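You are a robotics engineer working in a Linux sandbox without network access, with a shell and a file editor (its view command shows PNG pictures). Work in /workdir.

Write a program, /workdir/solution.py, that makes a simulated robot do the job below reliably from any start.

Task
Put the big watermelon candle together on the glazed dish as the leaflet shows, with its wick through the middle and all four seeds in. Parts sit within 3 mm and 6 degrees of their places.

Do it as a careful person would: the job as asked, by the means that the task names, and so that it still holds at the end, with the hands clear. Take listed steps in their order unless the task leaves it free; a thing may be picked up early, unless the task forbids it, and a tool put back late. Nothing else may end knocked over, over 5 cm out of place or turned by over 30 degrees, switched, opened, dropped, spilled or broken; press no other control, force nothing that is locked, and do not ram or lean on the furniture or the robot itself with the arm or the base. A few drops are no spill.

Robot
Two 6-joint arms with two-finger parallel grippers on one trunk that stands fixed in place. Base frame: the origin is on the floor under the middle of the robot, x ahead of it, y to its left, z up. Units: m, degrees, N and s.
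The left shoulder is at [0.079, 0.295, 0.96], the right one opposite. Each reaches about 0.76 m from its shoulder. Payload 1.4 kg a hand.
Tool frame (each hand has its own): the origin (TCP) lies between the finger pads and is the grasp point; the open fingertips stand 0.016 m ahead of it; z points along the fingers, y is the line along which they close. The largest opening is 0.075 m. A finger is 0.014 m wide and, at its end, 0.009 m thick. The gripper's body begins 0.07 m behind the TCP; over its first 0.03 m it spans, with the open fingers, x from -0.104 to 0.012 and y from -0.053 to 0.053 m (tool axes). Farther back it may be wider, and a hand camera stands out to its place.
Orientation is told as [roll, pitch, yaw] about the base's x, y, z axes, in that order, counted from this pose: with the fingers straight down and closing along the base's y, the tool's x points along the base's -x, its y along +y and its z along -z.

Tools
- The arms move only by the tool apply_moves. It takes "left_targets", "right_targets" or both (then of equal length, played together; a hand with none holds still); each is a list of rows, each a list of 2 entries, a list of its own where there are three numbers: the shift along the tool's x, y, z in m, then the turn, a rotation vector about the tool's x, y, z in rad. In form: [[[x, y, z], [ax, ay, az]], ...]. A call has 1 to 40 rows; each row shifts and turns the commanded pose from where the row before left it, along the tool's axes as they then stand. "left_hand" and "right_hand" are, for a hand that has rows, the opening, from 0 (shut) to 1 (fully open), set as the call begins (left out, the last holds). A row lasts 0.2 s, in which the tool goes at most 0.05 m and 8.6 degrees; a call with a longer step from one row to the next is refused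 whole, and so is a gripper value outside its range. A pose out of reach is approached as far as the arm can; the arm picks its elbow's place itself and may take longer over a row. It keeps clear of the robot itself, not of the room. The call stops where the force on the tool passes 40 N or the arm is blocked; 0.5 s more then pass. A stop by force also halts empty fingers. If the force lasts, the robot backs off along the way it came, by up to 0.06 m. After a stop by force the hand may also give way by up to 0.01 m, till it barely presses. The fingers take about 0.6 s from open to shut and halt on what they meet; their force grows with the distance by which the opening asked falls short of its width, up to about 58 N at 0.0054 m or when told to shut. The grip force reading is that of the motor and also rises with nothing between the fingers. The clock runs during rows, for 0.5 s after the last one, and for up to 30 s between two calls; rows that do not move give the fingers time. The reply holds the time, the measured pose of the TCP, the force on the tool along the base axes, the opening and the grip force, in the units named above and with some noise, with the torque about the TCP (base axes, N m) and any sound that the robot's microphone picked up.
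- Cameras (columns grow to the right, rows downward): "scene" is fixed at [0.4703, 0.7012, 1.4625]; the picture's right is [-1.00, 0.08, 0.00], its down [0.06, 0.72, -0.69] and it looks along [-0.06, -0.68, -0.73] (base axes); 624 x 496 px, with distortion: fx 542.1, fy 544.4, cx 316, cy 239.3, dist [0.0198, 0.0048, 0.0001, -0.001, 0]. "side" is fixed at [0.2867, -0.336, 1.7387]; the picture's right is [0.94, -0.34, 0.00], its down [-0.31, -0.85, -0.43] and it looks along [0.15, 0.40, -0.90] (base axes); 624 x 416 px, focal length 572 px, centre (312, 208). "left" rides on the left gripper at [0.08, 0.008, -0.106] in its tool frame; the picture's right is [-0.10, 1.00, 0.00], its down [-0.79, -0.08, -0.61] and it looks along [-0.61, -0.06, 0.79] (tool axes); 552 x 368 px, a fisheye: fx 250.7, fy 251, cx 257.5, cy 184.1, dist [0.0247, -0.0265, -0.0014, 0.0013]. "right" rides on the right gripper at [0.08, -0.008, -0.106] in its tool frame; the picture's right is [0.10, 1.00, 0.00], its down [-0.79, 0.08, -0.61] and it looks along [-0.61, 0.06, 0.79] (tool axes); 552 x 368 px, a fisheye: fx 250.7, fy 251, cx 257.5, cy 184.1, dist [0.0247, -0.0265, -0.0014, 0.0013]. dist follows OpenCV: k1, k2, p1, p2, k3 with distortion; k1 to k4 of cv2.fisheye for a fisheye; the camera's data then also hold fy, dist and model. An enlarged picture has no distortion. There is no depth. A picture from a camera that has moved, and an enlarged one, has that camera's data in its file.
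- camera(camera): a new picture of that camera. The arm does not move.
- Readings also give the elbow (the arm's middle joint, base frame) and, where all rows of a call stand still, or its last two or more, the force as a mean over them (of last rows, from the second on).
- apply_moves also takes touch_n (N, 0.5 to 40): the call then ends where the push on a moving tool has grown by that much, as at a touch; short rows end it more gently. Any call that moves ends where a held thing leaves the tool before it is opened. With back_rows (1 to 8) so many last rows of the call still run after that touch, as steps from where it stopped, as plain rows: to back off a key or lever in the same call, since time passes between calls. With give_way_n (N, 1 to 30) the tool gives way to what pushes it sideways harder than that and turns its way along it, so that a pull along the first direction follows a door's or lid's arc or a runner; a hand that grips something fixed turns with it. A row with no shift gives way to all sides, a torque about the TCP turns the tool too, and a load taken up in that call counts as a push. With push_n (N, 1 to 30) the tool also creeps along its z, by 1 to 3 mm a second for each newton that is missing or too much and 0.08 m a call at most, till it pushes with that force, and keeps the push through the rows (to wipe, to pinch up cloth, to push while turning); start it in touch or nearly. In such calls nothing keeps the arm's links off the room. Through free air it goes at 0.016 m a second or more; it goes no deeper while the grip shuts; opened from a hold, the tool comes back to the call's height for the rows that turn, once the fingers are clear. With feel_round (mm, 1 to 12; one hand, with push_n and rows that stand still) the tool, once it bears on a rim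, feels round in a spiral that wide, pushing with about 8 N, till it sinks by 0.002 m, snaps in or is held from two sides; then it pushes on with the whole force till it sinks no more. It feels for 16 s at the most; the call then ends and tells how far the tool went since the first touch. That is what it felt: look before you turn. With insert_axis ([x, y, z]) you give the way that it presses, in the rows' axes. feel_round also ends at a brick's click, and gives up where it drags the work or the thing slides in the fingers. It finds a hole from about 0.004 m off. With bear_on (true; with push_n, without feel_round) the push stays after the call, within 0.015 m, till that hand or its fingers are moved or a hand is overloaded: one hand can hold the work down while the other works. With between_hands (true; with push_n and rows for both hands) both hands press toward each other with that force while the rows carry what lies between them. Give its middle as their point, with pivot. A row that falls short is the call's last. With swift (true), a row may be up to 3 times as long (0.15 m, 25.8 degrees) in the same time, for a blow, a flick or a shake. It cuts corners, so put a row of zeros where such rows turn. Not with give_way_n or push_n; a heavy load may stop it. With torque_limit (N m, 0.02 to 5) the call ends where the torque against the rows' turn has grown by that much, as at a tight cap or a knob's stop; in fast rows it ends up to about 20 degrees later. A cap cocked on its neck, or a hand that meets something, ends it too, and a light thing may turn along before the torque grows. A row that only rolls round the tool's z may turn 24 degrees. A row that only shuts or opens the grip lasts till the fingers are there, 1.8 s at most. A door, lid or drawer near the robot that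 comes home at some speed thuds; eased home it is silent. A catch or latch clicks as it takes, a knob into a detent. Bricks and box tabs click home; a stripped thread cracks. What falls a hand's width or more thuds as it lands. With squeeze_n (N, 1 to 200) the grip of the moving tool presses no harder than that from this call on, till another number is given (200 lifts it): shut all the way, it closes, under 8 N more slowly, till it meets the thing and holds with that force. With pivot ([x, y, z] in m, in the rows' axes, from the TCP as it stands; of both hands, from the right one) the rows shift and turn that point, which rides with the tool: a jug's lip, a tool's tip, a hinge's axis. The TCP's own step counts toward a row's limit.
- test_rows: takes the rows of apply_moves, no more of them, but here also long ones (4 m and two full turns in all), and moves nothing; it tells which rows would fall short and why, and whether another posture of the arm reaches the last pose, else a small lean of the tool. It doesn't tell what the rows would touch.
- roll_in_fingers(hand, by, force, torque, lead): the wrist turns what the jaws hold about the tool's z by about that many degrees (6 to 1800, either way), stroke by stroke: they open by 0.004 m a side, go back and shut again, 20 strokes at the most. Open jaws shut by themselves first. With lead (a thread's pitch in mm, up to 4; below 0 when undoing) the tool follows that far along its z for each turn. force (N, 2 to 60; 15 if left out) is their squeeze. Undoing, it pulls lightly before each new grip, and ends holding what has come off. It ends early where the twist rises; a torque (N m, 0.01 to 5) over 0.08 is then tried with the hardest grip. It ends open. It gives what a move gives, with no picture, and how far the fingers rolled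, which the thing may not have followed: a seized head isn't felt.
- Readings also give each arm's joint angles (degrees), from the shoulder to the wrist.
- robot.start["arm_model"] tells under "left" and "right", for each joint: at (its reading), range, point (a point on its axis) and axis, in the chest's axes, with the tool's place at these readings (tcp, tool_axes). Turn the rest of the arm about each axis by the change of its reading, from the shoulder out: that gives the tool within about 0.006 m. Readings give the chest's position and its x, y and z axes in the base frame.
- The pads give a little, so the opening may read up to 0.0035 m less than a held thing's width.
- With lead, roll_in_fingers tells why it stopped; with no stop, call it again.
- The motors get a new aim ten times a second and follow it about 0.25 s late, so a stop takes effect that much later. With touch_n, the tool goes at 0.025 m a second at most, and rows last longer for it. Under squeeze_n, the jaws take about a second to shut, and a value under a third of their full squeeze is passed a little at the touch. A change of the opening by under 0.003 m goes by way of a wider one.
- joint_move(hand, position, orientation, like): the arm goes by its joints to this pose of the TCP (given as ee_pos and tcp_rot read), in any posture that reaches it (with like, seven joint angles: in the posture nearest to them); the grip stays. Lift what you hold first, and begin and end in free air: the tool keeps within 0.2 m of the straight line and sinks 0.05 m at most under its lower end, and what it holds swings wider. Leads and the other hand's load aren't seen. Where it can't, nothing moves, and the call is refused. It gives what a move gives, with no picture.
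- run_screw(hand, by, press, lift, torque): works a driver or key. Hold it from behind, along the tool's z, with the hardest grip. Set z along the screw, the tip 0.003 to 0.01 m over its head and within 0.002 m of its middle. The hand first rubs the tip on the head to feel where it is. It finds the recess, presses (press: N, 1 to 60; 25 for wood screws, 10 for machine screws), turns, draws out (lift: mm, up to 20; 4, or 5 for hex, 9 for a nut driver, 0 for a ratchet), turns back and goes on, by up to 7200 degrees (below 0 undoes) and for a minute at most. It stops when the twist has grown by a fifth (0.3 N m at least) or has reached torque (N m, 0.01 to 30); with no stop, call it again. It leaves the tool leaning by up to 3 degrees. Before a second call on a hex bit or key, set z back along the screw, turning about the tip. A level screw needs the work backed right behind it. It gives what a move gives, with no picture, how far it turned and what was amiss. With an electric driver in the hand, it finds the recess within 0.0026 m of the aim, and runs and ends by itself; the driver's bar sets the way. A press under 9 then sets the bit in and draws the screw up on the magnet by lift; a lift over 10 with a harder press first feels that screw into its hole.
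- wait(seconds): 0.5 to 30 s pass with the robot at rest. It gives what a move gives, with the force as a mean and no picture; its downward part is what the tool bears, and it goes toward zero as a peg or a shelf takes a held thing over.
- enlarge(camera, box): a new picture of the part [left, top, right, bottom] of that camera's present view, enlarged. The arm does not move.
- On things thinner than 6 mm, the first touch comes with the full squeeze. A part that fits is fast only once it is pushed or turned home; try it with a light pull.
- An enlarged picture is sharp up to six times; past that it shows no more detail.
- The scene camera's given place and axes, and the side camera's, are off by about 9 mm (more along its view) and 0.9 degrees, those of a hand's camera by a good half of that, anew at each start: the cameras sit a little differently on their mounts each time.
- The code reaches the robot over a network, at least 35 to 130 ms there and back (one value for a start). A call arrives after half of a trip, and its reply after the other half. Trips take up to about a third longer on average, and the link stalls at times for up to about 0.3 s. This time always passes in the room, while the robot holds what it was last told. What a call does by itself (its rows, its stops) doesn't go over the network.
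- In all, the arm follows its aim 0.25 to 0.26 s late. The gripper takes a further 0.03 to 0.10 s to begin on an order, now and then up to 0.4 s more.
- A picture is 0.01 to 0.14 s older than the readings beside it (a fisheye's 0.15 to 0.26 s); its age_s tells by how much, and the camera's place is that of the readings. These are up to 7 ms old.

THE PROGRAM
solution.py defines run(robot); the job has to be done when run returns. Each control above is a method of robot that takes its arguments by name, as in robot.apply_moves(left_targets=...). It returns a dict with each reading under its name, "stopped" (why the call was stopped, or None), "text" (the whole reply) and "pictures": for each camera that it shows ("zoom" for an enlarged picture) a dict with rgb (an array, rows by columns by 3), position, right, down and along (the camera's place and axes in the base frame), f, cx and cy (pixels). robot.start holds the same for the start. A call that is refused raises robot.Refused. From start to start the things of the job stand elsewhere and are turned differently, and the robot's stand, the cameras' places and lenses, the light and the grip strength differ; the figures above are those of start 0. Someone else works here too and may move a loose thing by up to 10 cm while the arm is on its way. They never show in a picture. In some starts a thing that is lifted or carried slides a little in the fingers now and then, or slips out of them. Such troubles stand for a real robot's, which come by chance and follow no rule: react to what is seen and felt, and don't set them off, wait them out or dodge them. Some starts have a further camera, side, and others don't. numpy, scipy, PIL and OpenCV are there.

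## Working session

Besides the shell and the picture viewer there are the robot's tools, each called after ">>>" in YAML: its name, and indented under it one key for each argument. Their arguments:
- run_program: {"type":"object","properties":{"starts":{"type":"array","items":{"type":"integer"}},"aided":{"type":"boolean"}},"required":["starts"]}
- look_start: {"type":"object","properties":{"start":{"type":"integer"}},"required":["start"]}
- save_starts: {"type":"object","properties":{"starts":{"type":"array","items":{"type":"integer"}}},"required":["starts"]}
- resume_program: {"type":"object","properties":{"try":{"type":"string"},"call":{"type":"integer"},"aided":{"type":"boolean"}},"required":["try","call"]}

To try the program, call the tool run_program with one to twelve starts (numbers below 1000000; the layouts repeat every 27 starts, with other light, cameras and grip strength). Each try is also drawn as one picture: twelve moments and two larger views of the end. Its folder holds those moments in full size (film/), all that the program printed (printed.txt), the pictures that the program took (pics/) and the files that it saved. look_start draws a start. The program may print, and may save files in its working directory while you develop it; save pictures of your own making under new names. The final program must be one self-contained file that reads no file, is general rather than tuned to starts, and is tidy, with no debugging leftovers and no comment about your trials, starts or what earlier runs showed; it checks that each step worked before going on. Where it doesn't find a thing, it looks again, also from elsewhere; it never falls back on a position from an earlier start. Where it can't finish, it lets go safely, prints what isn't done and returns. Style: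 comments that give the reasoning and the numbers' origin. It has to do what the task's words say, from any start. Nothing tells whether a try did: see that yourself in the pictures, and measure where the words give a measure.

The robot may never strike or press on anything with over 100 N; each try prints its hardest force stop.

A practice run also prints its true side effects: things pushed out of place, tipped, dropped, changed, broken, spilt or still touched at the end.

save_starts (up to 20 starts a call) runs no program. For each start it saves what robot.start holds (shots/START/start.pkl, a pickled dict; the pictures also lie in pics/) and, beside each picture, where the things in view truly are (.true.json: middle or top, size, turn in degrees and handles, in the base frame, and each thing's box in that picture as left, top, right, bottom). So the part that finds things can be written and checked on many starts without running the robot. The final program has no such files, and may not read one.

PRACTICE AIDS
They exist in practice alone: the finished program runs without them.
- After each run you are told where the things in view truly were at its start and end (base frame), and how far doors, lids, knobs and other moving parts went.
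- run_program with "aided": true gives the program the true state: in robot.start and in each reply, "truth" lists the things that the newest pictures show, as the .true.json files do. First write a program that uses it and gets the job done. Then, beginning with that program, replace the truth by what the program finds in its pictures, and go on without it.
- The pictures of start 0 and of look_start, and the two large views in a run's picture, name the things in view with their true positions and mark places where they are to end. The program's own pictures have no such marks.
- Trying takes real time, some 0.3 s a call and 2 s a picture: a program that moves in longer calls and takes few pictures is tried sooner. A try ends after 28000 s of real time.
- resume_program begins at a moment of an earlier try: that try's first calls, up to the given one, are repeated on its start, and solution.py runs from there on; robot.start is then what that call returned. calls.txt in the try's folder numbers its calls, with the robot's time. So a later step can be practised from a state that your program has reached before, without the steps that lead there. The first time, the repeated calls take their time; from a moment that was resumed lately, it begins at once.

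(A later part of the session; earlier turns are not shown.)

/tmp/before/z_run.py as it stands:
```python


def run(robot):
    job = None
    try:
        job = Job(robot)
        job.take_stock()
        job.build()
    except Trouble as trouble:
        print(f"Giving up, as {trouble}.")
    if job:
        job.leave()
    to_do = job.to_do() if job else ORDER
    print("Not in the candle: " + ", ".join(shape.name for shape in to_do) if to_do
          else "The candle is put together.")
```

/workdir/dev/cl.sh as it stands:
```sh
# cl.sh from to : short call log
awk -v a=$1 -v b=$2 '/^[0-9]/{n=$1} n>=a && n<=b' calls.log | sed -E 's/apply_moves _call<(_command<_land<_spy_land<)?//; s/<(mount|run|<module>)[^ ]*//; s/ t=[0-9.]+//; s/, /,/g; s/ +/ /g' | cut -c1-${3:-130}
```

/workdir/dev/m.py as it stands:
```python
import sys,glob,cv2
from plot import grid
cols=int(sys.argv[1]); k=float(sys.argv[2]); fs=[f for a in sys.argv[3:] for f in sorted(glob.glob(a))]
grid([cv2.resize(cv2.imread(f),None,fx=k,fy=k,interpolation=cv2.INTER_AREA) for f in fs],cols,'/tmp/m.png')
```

```bash
cd /workdir; cat src/j_job.py src/z_run.py
```

```text
# ---------------------------------------------------------------------------------------------
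# The job
# ---------------------------------------------------------------------------------------------

# Poses from which the left hand looks; the right hand's are their mirror images.
OVERLOOK = [(0.33, 0.17, 0.95, -25), (0.30, 0.10, 0.97, 0), (0.36, 0.14, 0.97, -60)]
# From the dish: x, y, the height, the heading and the pitch. They turn every joint well, as the
# calibration needs, and see each place from several sides.
SURVEY = [(-0.09, 0.14, 0.95, -25, 5), (-0.03, 0.10, 0.90, 0, 0), (-0.01, 0.03, 0.87, -95, 12),
          (0.09, 0.06, 0.88, -20, 25), (0.0, 0.06, 0.87, 40, 18), (0.06, 0.26, 0.88, 0, 20),
          (0.03, 0.27, 0.87, 75, 5), (-0.05, 0.30, 0.89, -65, 10), (-0.05, 0.27, 0.90, 0, -5)]
# The leaflet's steps after the dish, which is there already, and what each part goes on.
ORDER = [RIND, PITH, WICK, HEART] + [SEED] * 4
BASES = {RIND: DISH, PITH: RIND, WICK: PITH, HEART: PITH, SEED: HEART}


def pockets_of(heart):
    """The four seeds' poses, each with its tip toward the wick."""
    return [heart.pose @ spin("z", k * math.pi / 2) @ shift(HEART.POCKET_RADIUS, 0, SEED.seat)
            @ spin("z", math.pi) for k in range(4)]


class Job:
    def __init__(self, robot):
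        self.robot = robot
        self.arms = [Arm(robot, hand) for hand in SIDE]
        for arm in self.arms:
            arm.take_aim()
            arm.open_to(MAX_OPENING)
            arm.glide(arm.joints(PARKING[arm.hand]))
        self.room = Room(self.find_board())
        self.eyes = Eyes(self.room)
        self.hands = Hands(self.room, self.arms, self.eyes)
        self.leads = {}     # for each shape, further places where it may have been spotted
        self.vain_searches = collections.Counter()
        self.upset = False  # whether the last step failed halfway
        self.inspected = False  # whether the finished candle has had its last look

    def find_board(self):
        """The board's middle, by the dish on it, seen from high over anything on the table."""
        for (x, y, z, heading), arm in itertools.product(OVERLOOK, self.arms):
            side = SIDE[arm.hand]
            arm.glide(arm.joints(shift(x, side * y, z) @ tool_turn(side * heading * DEG, 5 * DEG)))
            picture = arm.look()
            dish = spot_dish(picture)
            if dish is not None:
                room = Room(np.array([dish[0], dish[1], BOARD_TOP]) - DISH_ON_BOARD)
                Eyes(room).find_grey(arm, picture)
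                if Eyes(room).take_bearings(arm, picture, arm.links):
                    # The shoulder's seeming shift is the board's; the calibration starts anew.
                    board = room.board - np.append(arm.calibration.errors[6:8], 0)
                    arm.calibration = Calibration(arm.hand, arm.calibration.mount)
                    return board
            arm.glide(arm.joints(PARKING[arm.hand]))
        raise Trouble("the dish and its board are not to be seen")

    def survey_poses(self, arm):
        side, planner = SIDE[arm.hand], Planner(self.room, self.arms)
        for x, y, z, heading, pitch in SURVEY:
            place = self.room.board + DISH_ON_BOARD + [x, side * y, z - BOARD_TOP]
            inward = unit((arm_root(arm.hand) - place) * [1, 1, 0])
            for pull, more in sorted(itertools.product(np.arange(0, 0.2, 0.01), (0, 8, 16)),
                                     key=lambda pair: pair[0] + 0.004 * pair[1]):
                tool = (shift(*place + pull * inward)
                        @ tool_turn(side * heading * DEG, (pitch + more) * DEG))
                if (planner.joint_strain(arm, tool) < 2
                        and planner.clearance(arm, tool, MAX_OPENING) > 0.04):
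                    yield tool
                    break

    def survey(self):
        """Calibrates both arms; gives wide pictures of everything on the table."""
        pictures = []
        for arm in self.arms:
            waiting, mounted = [], bool(arm.calibration.sights)
            arm.open_to(MAX_OPENING)
            for tool in self.survey_poses(arm):
                self.hands.go(arm, tool)
                if not mounted:
                    self.eyes.find_grey(arm, arm.look())
                    mounted = self.eyes.find_mount(arm)
                    if not mounted:
                        continue
                waiting.append((arm.look(), arm.links))
                if self.eyes.take_bearings(arm, *waiting[-1]):
                    pictures.append(waiting.pop()[0])
            pictures += [picture for picture, links in waiting
                         if self.eyes.take_bearings(arm, picture, links)]
            if len(arm.calibration.sights) < 5:
                arm.calibration = Calibration(arm.hand, arm.calibration.mount)  # to start anew
                raise Trouble(f"the {arm.hand} camera does not make out the board")
        return pictures

    # Finding the parts

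    def parts_of(self, shape):
        return [part for part in self.room.parts if part.shape is shape]

    def take_stock(self):
        """Spots the parts, the big ones first, as they hide the small ones."""
        pictures = self.survey()
        for shape in (RIND, HEART, PITH):
            self.leads[shape] = candidates(self.room, pictures, shape)
            for pose in self.leads[shape]:
                part = Part(shape, pose)
                whole = [picture for picture in pictures
                         if picture.sees(picture.pixels(part.solid)).mean() > 0.9]
                whole.sort(key=lambda picture: length(picture.eye - part.middle))
                if any(self.eyes.recognise(part, picture) for picture in whole[:3]):
                    self.room.parts.append(part)
                    break
        self.eyes.find_leaflet(pictures)
        for shape in (SEED, WICK):
            self.leads[shape] = candidates(self.room, pictures, shape)
            for _ in range(min(len(self.leads[shape]), ORDER.count(shape))):
                self.room.parts.append(Part(shape, self.leads[shape].pop(0)))

    def examine(self, part):
        """Looks closely at a part from side after side till its pose is sure; tells if it is there.

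        A seed is so small and glossy that a wrong pose can fit one picture as well as the right
        one, and the right one only poorly. So what counts most for it is that two pictures agree.
        """
        shape, found, sure = part.shape, [], []
        distance = 0.055 + shape.radius + shape.height / 4
        views = self.hands.views(part.middle, distance, 4, *part.seen_from)
        for view, arm in enumerate(views):
            self.hands.look(arm)
            picture = arm.zoom(part.solid, 8 * MM + 0.3 * shape.radius)
            support = self.eyes.recognise(part, picture, 0.55 if shape is SEED else RECOGNISED)
            if support:
                alike = [each for each in found if shape.looks_alike(each[1], part.pose)]
                found.append((support, part.pose, [arm.camera]))
                sure = alike + found[-1:] if alike or shape is not SEED else []
            if sure or view and not found:
                break
        support, part.pose, part.seen_from = max(sure or found, key=lambda each: each[0],
                                                 default=(0, part.pose, []))
        part.checked, part.doubted = bool(sure) or support > RECOGNISED, not sure
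        part.lost = not part.checked
        return part.checked

    def _leads(self, shape, lost):
        """Where to look for a part: round where it was lost, then ever more widely."""
        if lost is not None:
            place = lost.middle * [1, 1, 0] + BOARD_TOP * UP
            pictures = [self.hands.look(arm) for arm in self.hands.views(place, 0.15, 4)]
            near = [pose for pose in candidates(self.room, pictures, shape)
                    if length(pose[:3, 3] - place) < 0.25]
            yield from near[:3]
        leads, self.leads[shape] = self.leads[shape], []
        yield from leads[:3]
        yield from candidates(self.room, self.survey(), shape)[:4]

    def search(self, shape, lost=None):
        """Finds a part of this shape that is not on the map."""
        for pose in self._leads(shape, lost):
            part = Part(shape, pose)
            self.room.parts.append(part)
            try:
                found = self.examine(part)
            finally:
                self.room.parts.remove(part)
            if found:
                self.room.parts.append(part)
                break
        else:
            self.vain_searches[shape] += 1
        self.room.parts = [each for each in self.room.parts if each is not lost]
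        if self.vain_searches[shape] == 3:
            raise NotFound(f"the {shape.name} is not to be found")

    def bring_map_up_to_date(self, shape):
        """Sees to it that all parts are on the map, and the loose ones of this shape measured.

        A part that is not found holds up the work only when it is needed, as it may be hidden
        behind another till then.
        """
        for _ in range(12):
            lost = [part for part in self.room.parts if part.lost]
            loose = [part for part in self.parts_of(shape) if part.base is None]
            missing = [each for each in ORDER if len(self.parts_of(each)) < ORDER.count(each)
                       and (not self.vain_searches[each] or each is shape and not loose)]
            unchecked = [part for part in loose if not part.checked]
            if lost:
                self.search(lost[0].shape, lost[0])
            elif missing:
                self.search(missing[0])
            elif unchecked:
                self.examine(min(unchecked, key=self.way_to))
            else:
                return
        raise Trouble("the parts are not where they are seen")

    # Building

    def way_to(self, part):
        """How far the hand that is at work is from a part."""
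        return length(part.middle - min(self.arms, key=is_parked).tool[:3, 3])

    def goals(self, shape, base):
        """A function that lists the (pose, cost) places on the base for a part at some pose."""
        # It goes on the dish's axis as far as its play allows (2.2 mm for the rind, 1.3 mm for
        # the others), so that the small misses don't add up.
        inward = gap(base.pose, self.room.dish.pose)[:3] * [1, 1, 0]
        inward = unit(inward) * min(length(inward), 0.8 * MM)
        seat = shift(*carry(base.pose, [0, 0, shape.seat]) + inward)

        def cost(yaw):
            # A hand turns by 90 degrees either way, so pockets in line with an arm are best filled.
            return (shape is HEART) * sum(
                math.sin(2 * (yaw - bearing(seat[:3, 3] - arm_root(hand)))) ** 2 for hand in SIDE)

        return lambda pose: [(seat @ spin("z", yaw), cost(yaw))
                             for yaw in bearing(pose[:, 0]) + HEADINGS]

    def next_seed(self, heart, rise):
        """The seed and pocket to begin with, so that all pairs together are easiest."""
        seeds = self.parts_of(SEED)
        pockets = [pocket for pocket in pockets_of(heart) if all(
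            length(gap(pocket, seed.pose)[:3]) > 0.01 for seed in seeds if seed.base)]
        costs = {}
        for seed in (seed for seed in seeds if seed.base is None):
            planner = Planner(self.room, self.arms, seed)
            costs[seed] = [planner.finish(seed.pose, lambda _, end=pocket: [(end, 0)], rise)[0]
                           for pocket in pockets]
        pairings = [list(zip(costs, order))
                    for order in itertools.permutations(range(len(pockets)))]
        pairs = min(pairings, key=lambda pairs: sum(min(costs[seed][k], 15) for seed, k in pairs))
        seed, k = min(pairs, key=lambda pair: min(costs[pair[0]][pair[1]], 15)
                      + 20 * self.way_to(pair[0]))
        return seed, lambda _: [(pockets[k], 0)]

    def move_one(self, shape, base):
        """Moves a loose part of the shape onto the base, or to a place on the way there."""
        in_the_way = [base] + (self.parts_of(WICK) if shape is HEART else [])
        rise = max(part.top for part in in_the_way) - base.pose[2, 3] - shape.seat + 10 * MM
        if shape is SEED:
            part, goals = self.next_seed(base, rise)
        else:
            part, goals = self.parts_of(shape)[0], self.goals(shape, base)
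        hold, end, final = Planner(self.room, self.arms, part).transfer(goals, rise)
        self.hands.take(part, hold)
        if final:
            self.hands.put(hold.arm, end, rise, base)
            for wick in in_the_way[1:]:  # it should now stand out of the heart's hole
                wick.pose = shift(*gap(wick.pose, part.pose)[:2]) @ wick.pose
            self.check_seats([part] + in_the_way[1:], hold.arm)
        else:
            self.hands.put_down(hold.arm, end)

    def clear_away(self, part):
        """Takes a part out of the candle again and puts it on the board."""
        hold, end, _ = Planner(self.room, self.arms, part).transfer(lambda _: [], HOVER)
        self.hands.take(part, hold)
        self.hands.put_down(hold.arm, end)

    # Checking

    def seat_of(self, part):
        """The pose that a part in the candle should have."""
        base = part.base
        if part.shape is SEED:
            return min(pockets_of(base), key=lambda pocket: length(gap(pocket, part.pose)[:3]))
        place = carry(base.pose, [0, 0, part.shape.seat])
        return shift(*place) @ spin("z", bearing(part.pose[:, 0]))

    def is_off(self, part, pose):
        """The task allows 3 mm and 6 degrees; the measure is good to a sixth of that."""
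        off = gap(self.seat_of(part), pose)
        if part.shape is WICK:
            return length(off[:2]) > 5 * MM  # the heart's funnel takes in nearly twice that
        if part.shape is SEED:
            return length(off[:2]) > 2.6 * MM or abs(off[5]) > 5 * DEG
        return length(off[:2]) > 2.8 * MM  # more than its play, so it has caught on something

    def check_seats(self, parts, *arms):
        """Measures parts in the candle: with the arms that are over it, then from other sides."""
        poor = {part: [] for part in parts}
        others = self.hands.views(parts[0].middle, 0.1, 3, *(arm.camera for arm in arms))
        for view, arm in enumerate(itertools.chain(arms, others)):
            if view >= len(arms):
                self.hands.look(arm)
            frames = [part.base if part.shape is SEED else self.room.dish for part in poor]
            picture = arm.zoom(np.vstack([part.solid for part in [*poor, *frames]]), 3 * MM)
            for part in list(poor):
                fit = self.eyes.seated_fit(part, picture)
                stuck = part.shape is SEED and self.eyes.stuck_fit(part, picture, fit)
                if stuck or fit and self.is_off(part, fit.pose):
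                    poor[part].append(stuck or fit)
                elif fit:
                    self.room.move(part, fit.pose)
                    part.checked = True
                    del poor[part]
            if not poor:
                return
        for part, fits in poor.items():
            part.base, part.lost, part.checked = None, not fits, True
            if fits:
                part.pose = max(fits, key=support_of).pose
        raise Trouble("not in place: " + ", ".join(part.shape.name for part in poor))

    def doubt_the_top(self):
        """Has the uppermost parts of the candle checked anew."""
        for part in self.placed():
            part.checked &= any(other.base is part for other in self.room.parts)

    def recover(self):
        """After a step has failed: nothing in the fingers, and these clear of everything."""
        for arm in self.arms:
            arm.take_aim()
            if not is_parked(arm):
                arm.mishaps.append(arm.tool)
            if arm.held:
                self.hands.put_down(arm, Planner(self.room, self.arms, arm.held).aside(arm))
            elif not is_parked(arm):
                near = [top for x, y, radius, top in self.room.posts()
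                        if length(arm.tool[:2, 3] - [x, y]) < radius + 0.05]
                self.hands.withdraw(arm, max(near, default=BOARD_TOP))

    # The whole

    def placed(self):
        return sorted((part for part in self.room.parts if part.base),
                      key=lambda part: ORDER.index(part.shape))

    def to_do(self):
        placed = collections.Counter(part.shape for part in self.placed())
        return list((collections.Counter(ORDER) - placed).elements())

    def finish_off(self):
        """Centres the candle: the seeds push it about, and the parts' plays add up to over 3 mm."""
        heart = self.parts_of(HEART)[0]
        for _ in range(4):
            self.check_seats([heart])
            if length(gap(self.room.dish.pose, heart.pose)[:2]) < 1.5 * MM:
                break
            self.hands.centre(heart)
        self.doubt_the_top()  # a later seed's fingers may also have met an earlier one

    def advance(self):
        """Does what is next; tells whether there was anything left to do."""
        if self.upset:
            self.recover()
            self.upset = False
        if not self.leads:
            self.take_stock()
        placed, to_do = self.placed(), self.to_do()
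        if not to_do and not self.inspected:
            self.finish_off()
        self.inspected = not to_do
        unchecked = [part for part in placed if not part.checked]
        if unchecked:
            self.check_seats(unchecked)
        elif to_do and placed and ORDER.index(placed[-1].shape) > ORDER.index(to_do[0]):
            self.clear_away(placed[-1])
        elif to_do:
            self.bring_map_up_to_date(to_do[0])
            self.move_one(to_do[0], self.parts_of(BASES[to_do[0]])[0])
        return bool(unchecked or to_do)

    def build(self):
        """Works till the candle is done, or forty steps in a row have brought it no further."""
        fewest, steps = len(ORDER), 0
        while steps < 40:
            try:
                if not self.advance():
                    return
            except NotFound:
                raise
            except FAILURES as trouble:
                print(trouble)
                self.upset = True
                if any(length((arm.tool[:3, 3] - self.room.dish.middle)[:2]) < 0.12
                       for arm in self.arms):
                    self.doubt_the_top()
            left = len(self.to_do())
            fewest, steps = min(fewest, left), steps + 1 if left >= fewest else 0
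        raise Trouble("the steps keep failing")

    def leave(self):
        """Lets go safely of whatever is held, and takes the hands clear."""
        for _ in range(3):
            try:
                if self.upset:
                    self.recover()
                for arm in self.arms:
                    self.hands.park(arm)
                return
            except FAILURES as trouble:
                print(trouble)
                self.upset = True


def run(robot):
    job = None
    try:
        job = Job(robot)
        job.build()
    except FAILURES as trouble:
        print(f"Giving up, as {trouble}.")
    undone = ORDER
    if job:
        job.leave()
        undone = job.to_do() + [part.shape for part in job.placed() if not part.checked]
    if undone:
        print("Not seen to be in place:", ", ".join(shape.name for shape in undone))
    else:
        print("The candle is put together.")
```

```bash
cd /workdir; cat src/i_hands.py
```

```text
# ---------------------------------------------------------------------------------------------
# Taking and putting
# ---------------------------------------------------------------------------------------------

PADS = shift(z=12.5 * MM)  # where the pads bear on a part
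SQUEEZE = {RIND: 25, PITH: 25, WICK: 10, HEART: 25, SEED: 30}
SLOW_SQUEEZE = 6  # under 8 N, the fingers shut slowly
# How far off its aim a part may land, in mm. The heart's funnel will centre the wick.
LANDING = {RIND: 0.9, PITH: 0.9, WICK: 2.0, HEART: 0.9}


class Hands:
    def __init__(self, room, arms, eyes):
        self.room, self.arms, self.eyes = room, arms, eyes

    def go(self, arm, goal):
        """Takes an arm to a pose in free air; the other arm first gets out of its way."""
        for other in self.arms:
            if other is not arm:
                self.park(other)
        self._travel(arm, goal)

    def park(self, arm):
        if not is_parked(arm):
            self._travel(arm, PARKING[arm.hand])

    def _travel(self, arm, goal):
        for q in Planner(self.room, self.arms, arm.held).route(arm, goal, arm.opening):
            arm.glide(q)

    def look(self, arm):
        """A wide picture. It renews the calibration here, and shows if anything has been moved."""
        picture = arm.look()
        self.eyes.take_bearings(arm, picture, arm.links)
        self.eyes.follow_dish(picture)
        for part in self.room.parts[1:]:
            if part.base is None and not part.lost and self.eyes.is_gone(part, picture):
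                part.lost = True
        return picture

    def views(self, point, distance, count, *tried):
        """Brings a hand's camera to look at the point from one side after another."""
        for arm, tool in Planner(self.room, self.arms).viewpoints(point, distance, count, tried):
            if arm.opening < MAX_OPENING - 5 * MM:
                arm.open_to(MAX_OPENING)
            self.go(arm, tool)
            yield arm

    # Taking

    def _refit(self, part, picture, spread, reach, enough=0.55):
        """Measures again a part that is at rest."""
        fit = self.eyes.fit_again(part, picture, spread, reach)
        if fit.support < enough:
            part.checked = False
            raise Trouble(f"the {part.shape.name} is not where it was seen")
        return fit

    def _close_in(self, part, hold):
        """Brings the open fingers round a part, aiming by pictures from over it and from there."""
        arm, eyes = hold.arm, self.eyes
        grounded = self.room.over_ground(part.pose @ hold.grip) < 2 * MM

        def aim():
            tool = part.pose @ hold.grip
            return raised(tool, grounded * (1 * MM - self.room.over_ground(tool)))

        rise, strain = part.top + HOVER - lowest_tip(aim()), Planner.joint_strain(arm, aim())
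        self.go(arm, raised(aim(), rise))
        self.look(arm)
        for other in self.room.parts:
            if other.lost:
                raise Trouble(f"the {other.shape.name} is no longer where it was")
        # From so low a hand, the board may hide too much of the part to measure it better.
        in_view = eyes.share_in_view(part, arm.camera) > 0.45
        if in_view:
            fit = self._refit(part, arm.zoom(part.solid, 8 * MM), eyes.at_rest(part, 4), 5 * MM)
            part.pose = fit.pose
        if (Planner(self.room, self.arms, part).clearance(arm, aim(), hold.opening) < -1.5 * MM
                or Planner.joint_strain(arm, aim()) > strain + 5):
            part.checked = in_view and fit.support > 0.8  # good enough to choose another hold by
            raise Trouble(f"the hold does not suit the {part.shape.name} as it is now seen")
        arm.settle(raised(aim(), rise), TIPS, within(3, 8, 3))
        arm.settle(aim(), TIPS, within(2.2, 3 if grounded else 1.5, 2.5))
        if in_view:
            doubt = fit.covariance + np.diag(spread_of(0.6, 0.3, 0.2) ** 2)  # as the hand has moved
            # In the hand's shadow, fewer of its edges show.
            part.pose = self._refit(part, arm.zoom(part.solid, 6 * MM), doubt, 2.5 * MM, 0.4).pose
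            arm.settle(aim(), TIPS, within(2.7, 3 if grounded else 1.8, 3))
        if grounded:
            arm.sink_till_borne(0.8 * DEG, 2)

    def take(self, part, hold):
        arm, hold = hold.arm, Planner(self.room, self.arms, part).widened(hold)
        arm.take_aim()
        arm.open_to(hold.opening)
        part.checked = False  # should the grip fail, it is looked at anew
        self._close_in(part, hold)
        least = hold.width  # of which the pads give up to 3.5 mm
        if part.shape is SEED and not hold.exact:
            # It is a wedge: fast fingers would make it shoot out, and slow ones may turn it.
            arm.open_to(0, SLOW_SQUEEZE)
            least = SEED.NARROWEST
        arm.open_to(0, SQUEEZE[part.shape])
        if not max(0.4 * MM, least - 4.5 * MM) < arm.opening < hold.width + 3 * MM:
            raise Trouble(f"the fingers shut to {arm.opening / MM:.1f} mm on the {part.shape.name}")
        # The pads centre and square the part; along them it stays as it was seen.
        off = gap(PADS, inverse(arm.tool) @ part.pose @ hold.grip @ PADS) * [1, 0, 1, 0, 1, 0]
        arm.held, arm.in_hand = part, nudged(PADS, off) @ inverse(hold.grip @ PADS)
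        arm.empty_below = max(0.3 * MM, 0.4 * arm.opening)
        # Straight up till it is out of whatever it stood in.
        around = [other.top for other in self.room.round_about(part, DISH, RIND, PITH, WICK, HEART)]
        part.base = None
        arm.rise(max(0.02, max(around, default=0) + 0.01 - part.solid[:, 2].min()))
        if hold.exact:
            picture = arm.zoom(carry(arm.tool @ arm.in_hand, part.shape.solid), 8 * MM)
            self._check_held(arm, picture, jolted=True)

    def _check_held(self, arm, picture, jolted):
        """Measures how the part lies in the fingers, in which it may slide and swing."""
        part = arm.held
        part.pose = arm.tool @ arm.in_hand
        if part.shape is SEED:
            part.pose = shift(*self._seed_slide(part, picture, jolted)) @ part.pose
        else:
            part.pose = self._fit_held(arm, picture)
        arm.in_hand = inverse(arm.tool) @ part.pose

    def _seed_slide(self, seed, picture, jolted):
        """The grip or a touch may shift a seed by a millimetre; else it can only slide down."""
        if jolted and self.eyes.is_askew(seed, picture):
            raise Trouble("the seed has turned in the fingers")
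        seen = self.eyes.seed_shift(seed, picture)
        if seen is None:
            return np.zeros(3)
        if length(seen) > (1.5 if jolted else 0.8) * MM and seen[2] < 0:
            return -UP * length(seen) / max(0.4, -unit(seen)[2])
        if length(seen) > 2.5 * MM:
            raise Trouble("the seed sits askew in the fingers")
        return seen * jolted

    def _fit_held(self, arm, picture):
        part = arm.held
        # It slides along the pads and swings about them, a rim also across them. The wick's
        # little disc tells its distance too poorly to show a slide.
        pads = arm.tool @ PADS
        slide = 0.1 * MM if part.shape is WICK else 1.5 * MM
        spread = covariance_along(pads, [slide, 0.5 * MM, slide, 2.5 * DEG, 3 * DEG, 1.5 * DEG])
        lever = np.eye(6)
        lever[:3, 3:] = np.cross(np.eye(3), part.pose[:3, 3] - pads[:3, 3]).T
        spread = lever @ spread @ lever.T
        fit = self.eyes.fit(part, picture, spread, 4 * MM)
        if fit.support < 0.7:  # it may have slid much farther than it usually does
            wide = self.eyes.fit(part, picture, 16 * spread, 10 * MM)
            fit = wide if wide.support > max(0.65, fit.support + 0.05) else fit
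        if fit.support < 0.4:
            raise Trouble(f"the {part.shape.name} is not in the fingers as it was")
        return fit.pose

    # Putting

    def _line_up(self, arm, end, height, base, seat, jolted):
        """Holds the part over its seat on the base; gives where one picture shows that to be."""
        part, foot = arm.held, arm.in_hand[:3, 3]
        arm.settle(raised(end, height) @ inverse(arm.in_hand), foot, within(2.5, 3, 2.5))
        part.pose = arm.tool @ arm.in_hand
        picture = arm.zoom(np.vstack([part.solid, base.solid]), 3 * MM)
        self._check_held(arm, picture, jolted)
        end = self._refit(base, picture, self.eyes.at_rest(base, 3), 4 * MM).pose @ seat
        if part.shape is not SEED:
            arm.settle(raised(end, height) @ inverse(arm.in_hand), foot, within(1.2, 3, 2))
        return end

    @staticmethod
    def _swing_in(arm, end):
        """Sets a seed well into its pocket, to drop the rest; gives how far over the end it is.

        The pocket has less play than the joints scatter. So the seed is first brought, by as
        many steps as it takes, onto the arc along which the shoulder alone will swing it in.
        """
        def height():
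            return gap(end, arm.tool @ arm.in_hand)[2]

        # The arc is slanted. It crosses the pocket's axis where the chamfers end, 1.7 mm down,
        # and is begun 4 mm over the heart.
        q = arm.joints(raised(end, 4.8 * MM) @ inverse(arm.in_hand))
        way = jacobian(lambda q: arm.calibration.tool(q) @ arm.in_hand, q)[:3, 1]
        arm.settle(arm.calibration.tool(q + 5.7 * MM / way[2] * SHOULDER), arm.in_hand[:3, 3],
                   within(0.55, 2.2, 2.5, way), tries=16)
        for _ in range(2):
            if height() > 3.3 * MM:
                arm.sink(max(arm.RUN_UP, (2.0 * MM - height()) / way[2]))
        return height()

    @staticmethod
    def _lower(arm, end, allowed):
        """Lowers the part till it bears; gives how far over the end it then is.

        The forces read are too rough to feel so light a touch. But the joints are soft: when the
        part bears, the hand stays behind its command. The last two millimetres are left to the
        shoulder alone, as other joints would go on after the touch and drag the part.
        """
        def miss(turn=0.0):
            return gap(end, arm.calibration.tool(arm.links + turn * SHOULDER) @ arm.in_hand)[:3]

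        def reaches(goal):
            arm.step(goal, arm.in_hand[:3, 3], within(0.5, 1.5, 1.5), free=False)
            return gap(goal, arm.tool)[2] < 6 * MM

        goal = end @ inverse(arm.in_hand)
        for height in np.array([40, 12]) * MM:
            if miss()[2] > height + 8 * MM and not reaches(raised(goal, height)):
                return miss()[2]
        for tries_left in (3, 2, 1, 0):
            if not reaches(arm.calibration.tool(arm.joints(goal) - 0.3 * DEG * SHOULDER)):
                return miss()[2]
            way = miss(DEG) - miss()
            landing = miss() - way * miss()[2] / way[2]
            if not tries_left or length(landing) < allowed * (1.6 - 0.2 * tries_left):
                break
            reaches(raised(goal, 10 * MM))  # the joints scatter, so another go may land better
        arm.sink_till_borne(1.1 * DEG, 4)
        return miss()[2]

    def put(self, arm, end, rise, base):
        """Puts the part into the candle, coming down by the rise."""
        part, seat = arm.held, inverse(base.pose) @ end
        self.go(arm, raised(end, rise) @ inverse(arm.in_hand))
        slid = 0.0
        for along in (0, 0.7, -0.7):  # a picture leaves a seed's place along the pads so far open
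            end = self._line_up(arm, end, rise, base, seat, jolted=along != 0)
            if part.shape is SEED:
                short = self._swing_in(arm, raised(end, slid) @ shift(x=along * MM))
                # If it seems to bear over the heart's top, it has slid down in the fingers.
                slid = np.clip(slid + short - (HEART.height - SEED.seat), slid, 2 * MM)
            else:
                short = self._lower(arm, end, LANDING[part.shape] * MM)
            # Whatever a part can catch on is 5 mm or more over its seat; the wick may have slid.
            if short < (12 if part.shape is WICK else 3.7) * MM:
                part.base = base
                self.let_go(arm, base.pose @ seat)
                return
            arm.rise(rise - gap(end, arm.tool @ arm.in_hand)[2])
        raise Trouble(f"the {part.shape.name} stops {short / MM:.0f} mm short of its place")

    def centre(self, heart):
        """Shuts the fingers round the dish's axis, which slides the heart there, and lets go.

        The pith and the rind are drawn along as far as they are off by more than their play.
        """
        off = gap(self.room.dish.pose, heart.pose)[:3] * [1, 1, 0]
        centred = shift(*-off) @ heart.pose
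        holds = Planner(self.room, self.arms, heart).holds(HEART, centred, True, unit(off))
        if not holds:
            raise Trouble("the fingers have no room round the heart")
        arm, tool = holds[0].arm, centred @ holds[0].grip
        top = max(part.top for part in self.room.parts if part.base)
        rise = top + HOVER - lowest_tip(tool)
        arm.take_aim()
        arm.open_to(holds[0].opening)
        self.go(arm, raised(tool, rise))
        picture = arm.zoom(np.vstack([heart.solid, self.room.dish.solid]), 3 * MM)
        if not self.eyes.seated_fit(heart, picture):
            raise Trouble("the heart is not where it was seen")
        tool = arm.camera @ inverse(picture.pose) @ tool  # the dish has shown where the hand is
        arm.settle(raised(tool, rise), TIPS, within(3, 8, 3))
        arm.settle(tool, TIPS, within(0.7, 1.5, 2))
        arm.open_to(0, SQUEEZE[HEART] / 2)
        self.room.move(heart, centred)
        self.withdraw(arm, top)

    def put_down(self, arm, end):
        self.go(arm, raised(end, HOVER) @ inverse(arm.in_hand))
        arm.settle(raised(end, HOVER) @ inverse(arm.in_hand), arm.in_hand[:3, 3], within(4, 4, 2.5))
        self._lower(arm, end, 5 * MM)
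        self.let_go(arm, end)

    def let_go(self, arm, pose):
        part, arm.held = arm.held, None
        part.pose, part.checked = pose, False
        self.withdraw(arm, part.top)

    def withdraw(self, arm, top):
        """Opens the fingers a little, and rises till they are over the height."""
        arm.open_to(arm.opening + 2 * LET_GO + 1 * MM)
        for _ in range(3):
            if lowest_tip(arm.tool) < top + HOVER / 2:
                arm.rise(top + HOVER - lowest_tip(arm.tool))
```

```bash
cd /workdir/runs/040_start539; sh ../../dev/cl.sh 417 480 150 | grep -v turn; ls fit_04[2-5]*seed*jpg | head -60
```

```text
417 enlarge zoom<check_seats<move_one<_spy_move<advance<_spy_advance 
== seed ('0.90',array([ 0.5,-0.1, 0. ,-0.1, 0.1, 1.2]))
418 open_to<views<check_seats<finish_off<advance left n=3 p=[0.4174,0.1396,0.8554] F=[0.6,-0.7,0.4] w=0.0748 g=0.1 
419 glide<_travel left n=7 p=[0.417,0.1406,0.8704] F=[-2.0,1.3,-0.9] w=0.0748 g=0.0 
420 glide<_travel left n=11 p=[0.4347,0.1272,0.8906] F=[1.2,0.1,0.7] w=0.0748 g=0.1 
421 camera look<look<check_seats<finish_off<advance<_spy_advance 
422 enlarge zoom<check_seats<finish_off<advance<_spy_advance<build 
== heart ('0.88',array([ 0.1, 0.9, 0.1, 0. ,-0.1,-0.3]))
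423 joint_move take_aim<centre<finish_off<advance<_spy_advance<build 
424 open_to<centre<finish_off<advance<_spy_advance left n=3 p=[0.4347,0.1275,0.8905] F=[-0.5,-0.6,-0.8] w=0.0748 g=0.1 
425 glide<_travel left n=7 p=[0.4327,0.1244,0.8741] F=[1.6,-1.3,0.9] w=0.0748 g=0.0 
426 glide<_travel left n=7 p=[0.4316,0.1257,0.8596] F=[-0.8,1.2,0.2] w=0.0748 g=0.0 
427 enlarge zoom<centre<finish_off<advance<_spy_advance<build 
== heart ('0.86',array([-0. , 0.9, 0.1,-0.1,-0. ,-0. ]))
428 step<settle left n=18 p=[0.4324,0.1247,0.8233] F=[0.1,-0.3,0.3] w=0.0748 g=0.2 
429 step<settle left n=12 p=[0.4326,0.1245,0.8234] F=[3.0,-2.5,0.1] w=0.0748 g=0.1 
430 step<settle left n=12 p=[0.4326,0.1246,0.8234] F=[4.1,-1.3,0.5] w=0.0748 g=0.1 
431 step<settle left n=12 p=[0.4321,0.1245,0.8233] F=[2.3,-0.6,-0.9] w=0.0748 g=0.0 
432 step<settle left n=12 p=[0.432,0.1251,0.8233] F=[0.0,0.4,-0.3] w=0.0748 g=0.0 
433 step<settle left n=12 p=[0.4323,0.1249,0.8233] F=[1.2,0.4,0.2] w=0.0748 g=0.1 
434 step<settle left n=12 p=[0.4323,0.1249,0.8235] F=[2.6,-0.3,-0.4] w=0.0748 g=0.0 
435 open_to<centre<finish_off<advance<_spy_advance left n=3 p=[0.4322,0.1249,0.8235] F=[0.9,0.2,-0.7] w=0.0564 g=15.2 
436 open_to<withdraw<centre<finish_off<advance left n=3 p=[0.4323,0.1251,0.8236] F=[2.4,-0.2,-0.6] w=0.0657 g=0.0 
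437 step<rise left n=16 p=[0.4318,0.1255,0.8573] F=[-1.7,-0.2,-1.2] w=0.0657 g=0.1 
438 open_to<views<check_seats<finish_off<advance left n=3 p=[0.4322,0.1255,0.8574] F=[-1.2,0.1,-1.9] w=0.0749 g=0.1 
439 glide<_travel left n=7 p=[0.4318,0.1267,0.8707] F=[0.7,0.2,-0.1] w=0.0749 g=0.1 
440 glide<_travel left n=7 p=[0.4341,0.1244,0.8901] F=[-1.8,0.3,-0.5] w=0.0749 g=0.1 
441 camera look<look<check_seats<finish_off<advance<_spy_advance 
442 enlarge zoom<check_seats<finish_off<advance<_spy_advance<build 
== heart ('0.87',array([-0.7,-0.3, 0.1, 0. ,-0. , 0. ]))
443 glide<_travel left n=7 p=[0.4326,0.1251,0.8971] F=[1.7,-1.0,0.5] w=0.0749 g=0.1 
444 camera look<look<check_seats<advance<_spy_advance<build 
445 enlarge zoom<check_seats<advance<_spy_advance<build 
== wick ('1.00',array([-0.6, 0. , 0. ,-0.1,-0.1,-0. ]))
== seed ('0.85',array([-0.4,-0.5, 0. , 0. ,-0.1,-0.3]))
== seed ('0.91',array([ 0.3, 0.4,-0. , 0. ,-0.3,-1. ]))
== seed ('0.75',array([-0.9,-0.3,-0. ,-0.1,-0.2, 9.5]))
== seed None
446 glide<_travel left n=23 p=[0.4377,0.1254,0.9005] F=[3.3,-0.2,0.6] w=0.0749 g=0.1 
447 camera look<look<check_seats<advance<_spy_advance<build 
448 enlarge zoom<check_seats<advance<_spy_advance<build 
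== seed ('0.91',array([ 0.7, 0.1,-0. ,-0.1,-0.3, 0.3]))
== seed None
449 glide<_travel left n=39 p=[0.4316,0.1286,0.8996] F=[-1.8,1.4,-0.9] w=0.0749 g=0.0 
450 camera look<look<check_seats<advance<_spy_advance<build 
451 enlarge zoom<check_seats<advance<_spy_advance<build 
== seed None
== not in place: seed
452 joint_move take_aim<recover<advance<_spy_advance<build 
453 open_to<withdraw<recover<advance<_spy_advance left n=3 p=[0.4319,0.1287,0.8997] F=[-0.5,0.3,-1.1] w=0.0749 g=0.0 
454 joint_move take_aim<recover<advance<_spy_advance<build 
455 glide<_travel left n=17 p=[0.4326,0.127,0.8977] F=[-2.1,2.0,-0.1] w=0.0749 g=0.1 
456 camera look<look<check_seats<advance<_spy_advance<build 
457 enlarge zoom<check_seats<advance<_spy_advance<build 
== wick ('1.00',array([-0.4, 0.3, 0. ,-0.1,-0.1,-0. ]))
== seed ('0.87',array([-0.6,-0.6,-0. ,-0.1, 0. ,-1.3]))
== seed ('0.87',array([ 0.1, 0.4,-0. ,-0. ,-0.1,-0.5]))
== seed None
458 glide<_travel left n=23 p=[0.4376,0.1264,0.8984] F=[0.3,-0.2,-0.6] w=0.0749 g=0.0 
459 camera look<look<check_seats<advance<_spy_advance<build 
460 enlarge zoom<check_seats<advance<_spy_advance<build 
== seed ('0.97',array([ 0.7, 0.1,-0. ,-0.1,-0.3, 0.6]))
461 glide<_travel left n=8 p=[0.4523,0.1157,0.8928] F=[2.9,-0.4,0.3] w=0.0749 g=0.1 
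462 camera look<look<_leads<search<bring_map_up_to_date<advance 
463 glide<_travel left n=23 p=[0.4458,0.1175,0.8894] F=[5.0,-2.7,1.4] w=0.0749 g=0.0 
464 camera look<look<_leads<search<bring_map_up_to_date<advance 
465 glide<_travel left n=18 p=[0.4118,0.1148,0.888] F=[-0.6,0.4,-0.4] w=0.0749 g=0.0 
466 camera look<look<_leads<search<bring_map_up_to_date<advance 
467 glide<_travel left n=18 p=[0.4326,0.0824,0.8868] F=[0.3,-1.1,-0.9] w=0.0749 g=0.0 
468 camera look<look<_leads<search<bring_map_up_to_date<advance 
469 glide<_travel left n=15 p=[0.2987,0.0988,0.8248] F=[1.5,-0.4,0.0] w=0.0749 g=0.0 
470 glide<_travel left n=7 p=[0.2961,0.0986,0.8095] F=[0.4,0.4,-0.6] w=0.0749 g=0.0 
471 camera look<look<examine<search<bring_map_up_to_date<advance 
472 enlarge zoom<examine<search<bring_map_up_to_date<advance<_spy_advance 
473 glide<_travel left n=23 p=[0.2915,0.097,0.8073] F=[-0.7,0.8,0.2] w=0.0749 g=0.0 
474 camera look<look<examine<search<bring_map_up_to_date<advance 
475 enlarge zoom<examine<search<bring_map_up_to_date<advance<_spy_advance 
476 glide<_travel left n=8 p=[0.2978,0.1413,0.805] F=[1.0,-0.1,-0.9] w=0.0749 g=0.0 
477 camera look<look<examine<search<bring_map_up_to_date<advance 
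478 enlarge zoom<examine<search<bring_map_up_to_date<advance<_spy_advance 
479 glide<_travel left n=23 p=[0.3016,0.1421,0.808] F=[-1.1,0.7,-0.6] w=0.0749 g=0.0 
480 camera look<look<examine<search<bring_map_up_to_date<advance 
fit_0445_0328_seed_seated_fit.jpg
fit_0445_0329_seed_stuck_fit.jpg
fit_0445_0330_seed_stuck_fit.jpg
fit_0445_0333_seed_seated_fit.jpg
fit_0445_0334_seed_stuck_fit.jpg
fit_0445_0335_seed_stuck_fit.jpg
fit_0445_0338_seed_seated_fit.jpg
fit_0445_0339_seed_stuck_fit.jpg
fit_0445_0340_seed_stuck_fit.jpg
fit_0445_0343_seed_seated_fit.jpg
fit_0445_0344_seed_stuck_fit.jpg
fit_0445_0345_seed_stuck_fit.jpg
fit_0448_0350_seed_seated_fit.jpg
fit_0448_0351_seed_stuck_fit.jpg
fit_0448_0352_seed_stuck_fit.jpg
fit_0448_0355_seed_seated_fit.jpg
fit_0448_0356_seed_stuck_fit.jpg
fit_0448_0357_seed_stuck_fit.jpg
fit_0451_0362_seed_seated_fit.jpg
fit_0451_0363_seed_stuck_fit.jpg
fit_0451_0364_seed_stuck_fit.jpg
fit_0457_0372_seed_seated_fit.jpg
fit_0457_0373_seed_stuck_fit.jpg
fit_0457_0374_seed_stuck_fit.jpg
fit_0457_0377_seed_seated_fit.jpg
fit_0457_0378_seed_stuck_fit.jpg
fit_0457_0379_seed_stuck_fit.jpg
fit_0457_0382_seed_seated_fit.jpg
fit_0457_0383_seed_stuck_fit.jpg
fit_0457_0384_seed_stuck_fit.jpg
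```

```bash
cd /workdir; cat src/g_spot.py; sed -n 110,275p src/b_vision.py
```

```text
# ---------------------------------------------------------------------------------------------
# Spotting things in wide pictures
# ---------------------------------------------------------------------------------------------

# How a thing shows on a level at some height (mm): its material fills a disc or ring (radii in
# mm), and not the rings beside that. 'usual' is the contrast that it has in good pictures.
Mark = collections.namedtuple("Mark", "material height ring beside usual")
MARKS = {
    DISH: [Mark("teal", 15, (0, 75), [(90, 117)], 0.8)],
    RIND: [Mark("green", 22, (0, 36), [(52, 68)], 0.7)],
    HEART: [Mark("red", 27, (0, 24), [(36, 48)], 0.7)],
    PITH: [Mark("pale", 48, (31, 36), [(20, 28), (39, 47)], 0.2),  # its rim
           Mark("pale", 30, (0, 26), [(44, 60)], 0.3)],            # fallen
    WICK: [Mark("steel", 1, (4, 8), [(0, 2), (11, 15)], 0.12)],    # its disc round the dark collar
    SEED: [Mark("dark", 9, (0, 4.5), [(11, 16)], 0.6)],
}
FALLEN_DISC = [Mark(material, 8, (0, 3.5), [(9, 14)], 0.3) for material in ("dark", "pale")]
FAINT = 0.25  # of the usual contrast: below this a mark is not worth a closer look


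def level_grid(xs, ys, height, cell):
    x, y = np.meshgrid(np.arange(*xs, cell), np.arange(*ys, cell), indexing="ij")
    return np.stack([x, y, np.full_like(x, height)], -1)


def ring_mean(values, weights, inner, outer):
    """The weighted mean over a ring round each cell (radii in cells), and the share weighed."""
    steps = np.arange(-int(outer), int(outer) + 1)
    radius = np.hypot(steps[:, None], steps)
    kernel = ((radius >= inner) & (radius <= outer)).astype(np.float32)
    total, share = (cv2.filter2D(image.astype(np.float32), -1, kernel / kernel.sum(),
                                 borderType=cv2.BORDER_CONSTANT)
                    for image in (values * weights, weights))
    return total / np.maximum(share, 1e-3), share


def votes(pictures, mark, grid):
    """How well the pictures agree that the mark is at each place; 1 is as well as usual."""
    cell = (grid[1, 0, 0] - grid[0, 0, 0]) / MM
    total, weight = 0.0, 0.15  # a place that is hardly seen gets few votes
    for picture in pictures:
        pixels = picture.pixels(grid)
        match, seen = tone(sample(picture.colours, pixels), mark.material), picture.sees(pixels)
        (within, share), *beside = (ring_mean(match, seen, *np.divide(radii, cell))
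                                    for radii in [mark.ring] + mark.beside)
        contrast = (within - np.max([mean for mean, _ in beside], 0)) / mark.usual
        # Near and steep views count most.
        ray = grid - picture.eye
        share = ramp(share, 0.3, 0.8) * (ray[..., 2] / length(ray)) ** 2 * 0.3 / length(ray)
        total, weight = total + share * np.clip(contrast, -0.2, 1.3), weight + share
    return total / weight


def spot_dish(picture):
    """Roughly where a picture shows the dish, anywhere in front of the robot."""
    mark = MARKS[DISH][0]
    grid = level_grid((0.12, 0.72), (-0.40, 0.45), BOARD_TOP + mark.height * MM, 4 * MM)
    score = votes([picture], mark, grid)
    return grid.reshape(-1, 3)[score.argmax()] if score.max() > 0.4 else None


def spot(room, pictures, mark, count):
    """The best (score, place on the ground) for a mark, apart from what is known to be there."""
    cell = float(np.clip(mark.ring[1] / 12, 1.2, 3.0)) * MM
    grid = room.board + level_grid((TABLE_NEAR - 0.01, LEAFLET_FOOT + 0.04),
                                   (TABLE_RIGHT, TABLE_LEFT), 0, cell)
    grid[..., 2] = room.level_at(grid) + mark.height * MM
    score, found = votes(pictures, mark, grid), []
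    places, score = grid[score > FAINT], score[score > FAINT]
    # Nothing lies inside the furniture; this also leaves out the drawings on the leaflet.
    score[room.clearance(places, room.posts(lost=False)) < min(0.3 * mark.height, 3) * MM] = 0
    if mark.material == "dark":  # the rack's holes are dark even with no seed in them
        score[room.off_rack(places) < 0] -= 0.35
    while len(found) < count and score.max(initial=0) > FAINT:
        best = places[score.argmax()]
        found.append((score.max(), best - mark.height * MM * UP))
        score[length(places - best) < mark.beside[-1][0] * 1.2 * MM] = 0
    return found


def fallen_wicks(room, place):
    """The poses in which a wick comes to rest that tips over with its disc at the place."""
    heading, tilt = np.meshgrid(np.arange(0, 360, 3) * DEG, np.arange(15, 110, 1.5) * DEG,
                                indexing="ij")
    axes = np.stack([np.sin(tilt) * np.cos(heading), np.sin(tilt) * np.sin(heading),
                     np.cos(tilt)], -1)
    feet = place + WICK.DISC * np.sin(tilt)[..., None] * UP
    points = feet[:, :, None] + np.linspace(0.018, WICK.height, 6)[:, None] * axes[:, :, None]
    room_left = room.clearance(points.reshape(-1, 3), room.posts(lost=False))
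    touch = (room_left.reshape(points.shape[:-1]).min(-1) < WICK.STICK + 0.5 * MM).argmax(1)
    return np.array([shift(*feet[i, j]) @ spin("z", heading[i, j]) @ spin("y", tilt[i, j])
                     for i, j in enumerate(touch)])


def stick_votes(pictures, poses):
    """Lit from above, a fallen wick is a thin line that is brighter than both its sides."""
    points = poses[:, None, :3, 3] + np.linspace(0.010, 0.064, 19)[:, None] * poses[:, None, :3, 2]
    total, weight = 0.0, 15.0
    for picture in pictures:
        level, pixels = np.log(picture.colours[..., 1] + 0.1), picture.pixels(points)
        across = unit(pixels[:, -1] - pixels[:, 0])[:, None, ::-1] * [1, -1]
        across *= 2.5 + 2 * MM * picture.scale_at(points[0, 0])
        # The brightest pixel nearby is taken, as the poses are only rough.
        line = sample(cv2.dilate(level, np.ones((3, 3))), pixels) - np.maximum(
            sample(level, pixels + across), sample(level, pixels - across))
        seen = picture.sees(pixels)
        total, weight = total + (np.clip(line / 0.15, -1, 1) * seen).sum(1), weight + seen.sum(1)
    return total / weight


def candidates(room, pictures, shape):
    """Rough poses at which the pictures may show a loose part of this shape, the best first."""
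    solids = [part.solid for part in room.parts if part is not room.dish and not part.lost]
    pictures = [picture.without(solids) for picture in pictures]
    found = [(score, shift(*place)) for mark in MARKS[shape]
             for score, place in spot(room, pictures, mark, 6 if shape is SEED else 2)]
    if shape is WICK and all(score < 0.65 for score, _ in found):
        lines = [picture.without(room.bright_lines()) for picture in pictures]
        discs = [each for mark in FALLEN_DISC for each in spot(room, pictures, mark, 6)]
        for score, place in discs:
            poses = fallen_wicks(room, place)
            scores = stick_votes(lines, poses) * min(1.0, score + 0.3)
            found.append((0.8 * scores.max(), poses[scores.argmax()]))
    return [pose for score, pose in sorted(found, key=lambda pair: -pair[0]) if score > FAINT]




# ---------------------------------------------------------------------------------------------
# Fitting a model's edges to pictures
# ---------------------------------------------------------------------------------------------

class Edge:
    """Points along a model's edge; the material lies on the side away from 'outward'."""

    def __init__(self, corners, inside, material, spacing, closed=True):
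        corners = np.asarray(corners, float)
        if closed:
            corners = np.vstack([corners, corners[:1]])
        sides = np.diff(corners, axis=0)
        ends = np.cumsum(length(sides))
        places = np.arange(spacing / 2, ends[-1], spacing)
        side = np.searchsorted(ends, places)
        self.along = unit(sides)[side]
        self.points = corners[side + 1] - self.along * (ends[side] - places)[:, None]
        self.outward = unit(self.points - inside)
        self.material = material

    def only(self, keep):
        self.points, self.along, self.outward = (a[keep] for a in (self.points, self.along,
                                                                   self.outward))
        return self

    def moved(self, pose):
        self.points = carry(pose, self.points)
        self.along, self.outward = (way @ pose[:3, :3].T for way in (self.along, self.outward))
        return self

    def around_hollow(self):
        self.outward = -self.outward
        return self


def outline(points, eye, material, spacing):
    """The edge of a convex solid as seen from the eye."""
    middle = points.mean(0)
    ahead = unit(middle - eye)
    across = np.linalg.svd(ahead[None])[2][1:]
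    flat = (points - eye) @ across.T / ((points - eye) @ ahead)[:, None]
    hull = cv2.convexHull(flat.astype(np.float32), returnPoints=False)[:, 0]
    return Edge(points[hull], middle, material, spacing)


def find_edges(picture, pose, edge, reach):
    """Searches across a model's edge, within reach pixels, for the step out of its material.

    Gives the model's points in view, their normals in the picture, the pixels found and whether
    a step was there at all.
    """
    pixels = picture.pixels(carry(pose, edge.points))
    along, outward = (picture.pixels(carry(pose, edge.points + 1e-4 * way)) - pixels
                      for way in (edge.along, edge.outward))
    normals = unit(along)[:, ::-1] * [1, -1]
    normals *= np.sign(np.sum(normals * outward, 1))[:, None]
    stride = max(0.5, reach / 12)
    steps = np.arange(-math.ceil(reach / stride) - 2, math.ceil(reach / stride) + 3) * stride
    # Three parallel lines, averaged, take out most of the grain.
    lines = (pixels[:, None, None] + steps[:, None] * normals[:, None, None]
             + np.array([-1.2, 0, 1.2])[:, None, None] * unit(along)[:, None, None])
    free = picture.sees(lines[:, 1])
    keep = free[:, len(steps) // 2]
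    if not keep.any():
        return edge.points[keep], normals[keep], pixels[keep], keep[keep]
    profile = sample(picture.colours, lines[keep]).mean(1)
    free = free[keep]
    # The drop of the material's tone tells which step is meant. The plain change of colour,
    # which blur does not shift to either side, tells where exactly it lies.
    match = tone(profile, edge.material)
    drop = (match[:, :-4] - match[:, 4:]) * (free[:, :-4] & free[:, 4:])
    if edge.material == "pale":  # in shade a pale thing may be the darker side
        drop = np.maximum(drop, -0.5 * drop)
    change = length(profile[:, 3:-1] - profile[:, 1:-3]) + length(profile[:, 4:] - profile[:, :-4])
    middle = steps[2:-2]
    score = np.sqrt(np.maximum(drop, 0) * change) * (1 - 0.4 * (middle / reach) ** 2)
    rows = np.arange(len(score))
    best = np.clip(score.argmax(1), 2, len(middle) - 3)
    found = drop[rows, best] > 0.03
    best += np.stack([change[rows, best + k] for k in (-1, 0, 1)]).argmax(0) - 1
    before, at, after = (change[rows, best + k] for k in (-1, 0, 1))
    fine = np.clip((after - before) / np.maximum(4 * at - 2 * before - 2 * after, 1e-6), -1, 1)
    places = pixels[keep] + (middle[best] + fine * stride)[:, None] * normals[keep]
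    # Where both sides of an edge are burnt out to white, its absence says nothing.
    counts = found | (sample(picture.burnt, pixels[keep] + normals[keep]) == 0)
    return edge.points[keep][counts], normals[keep][counts], places[counts], found[counts]


class Fit:
    """Moves a model from a guessed pose till its edges lie on those in the pictures.

    edges(eye) gives the model's edges as seen from a point of its own frame. The spread (six
    standard deviations or a covariance, as for nudged) says how far the guess may be off, and
    the reach how far to search at first, in metres.
    """

    EDGE_ERROR = 0.35  # pixels: what is left of an edge's place after a good fit
    INDEPENDENT = 40   # neighbouring points err alike: a picture counts as so many at the most
    SIZE_ERROR = 0.15 * MM  # a model seems too large or small by so much, at its outline

    def __init__(self, pictures, edges, guess, spread, reach):
        spread = np.asarray(spread, float)
        prior = np.diag(spread ** -2.0) if spread.ndim == 1 else np.linalg.inv(spread)
        self.pose, self.information = guess, np.zeros((6, 6))
        self.support, self.seen = 0.0, 0
        self.covariance = np.linalg.inv(prior)
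        first = edges(carry(inverse(guess), pictures[0].eye))
        if not first:
            return
        scale = pictures[0].scale_at(carry(guess, first[0].points.mean(0)))
        least = max(2.5, 0.55 * MM * scale)  # the models are true to about a quarter of this
        reach = max(least, reach * scale)
        rounds = math.ceil(math.log(reach / least) / math.log(1.5)) + 1
        for pixels in list(np.geomspace(reach, least, rounds)) + [least]:
            matches = []
            for picture in pictures:
                eye = carry(inverse(self.pose), picture.eye)
                found = [find_edges(picture, self.pose, edge, pixels) for edge in edges(eye)]
                if found:
                    matches.append((picture, *(np.concatenate(a) for a in zip(*found))))
            self.seen = sum(len(match[1]) for match in matches)
            matches = [match for match in matches if len(match[1])]
            if self.seen < 6:
                self.support = 0.0
                return
            for softness in (0.6, 0.35, 0.24):
                self._step(matches, guess, prior, softness * pixels)
        self.covariance = np.linalg.inv(self.information + prior)

    def _step(self, matches, guess, prior, softness):
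        """One Gauss-Newton step; points farther off than the softness count less and less."""
        self.information, pull, agreeing = np.zeros((6, 6)), np.zeros(6), 0
        for picture, points, normals, places, found in matches:
            points = carry(self.pose, points)
            pixels = picture.pixels(points)
            misses = np.sum((places - pixels) * normals, 1)
            slopes = np.stack([np.sum((picture.pixels(points + 1e-5 * axis) - pixels) * normals, 1)
                               for axis in np.eye(3)], 1) / 1e-5
            spokes = points - points.mean(0)
            size = length(spokes).mean() + 1e-9
            growth = np.sum(slopes * spokes, 1) / size
            slopes = np.hstack([slopes, np.cross(points - self.pose[:3, 3], slopes)])
            weights = found / (1 + (misses / softness) ** 2)
            weights *= (min(1.0, self.INDEPENDENT / max(1, len(points)))
                        / (self.EDGE_ERROR * softness / 0.6) ** 2)
            # What a slightly wrong size explains as well is not put down to the distance.
            weighed = slopes.T * weights
            weighed -= (np.outer(weighed @ growth, growth * weights)
                        / (growth ** 2 @ weights + self.SIZE_ERROR ** -2))
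            self.information += weighed @ slopes
            pull += weighed @ misses
            # The big parts' edges are chamfered, and the light may pick out either side of that.
            chamfer = min(0.005 * size, 0.2 * MM) * picture.scale_at(points.mean(0))
            agreeing += np.sum(found & (np.abs(misses) < 2 * softness + chamfer))
        self.support = agreeing / self.seen
        step = np.linalg.solve(self.information + prior, pull + prior @ gap(self.pose, guess))
        self.pose = nudged(self.pose, step)


def support_of(fit):
    """The share of the model's points in view that lie on an edge of the picture."""
    return fit.support
```

```bash
cd /workdir/runs/040_start539; python3 ../../dev/m.py 3 1.0 'fit_0445_0343*jpg' 'fit_0448_0355*jpg' 'fit_0451_0362*jpg' 'fit_0457_0382*jpg' 'fit_0417_0305*jpg' 'fit_0442*heart*jpg'
```

```text
(no output)
```

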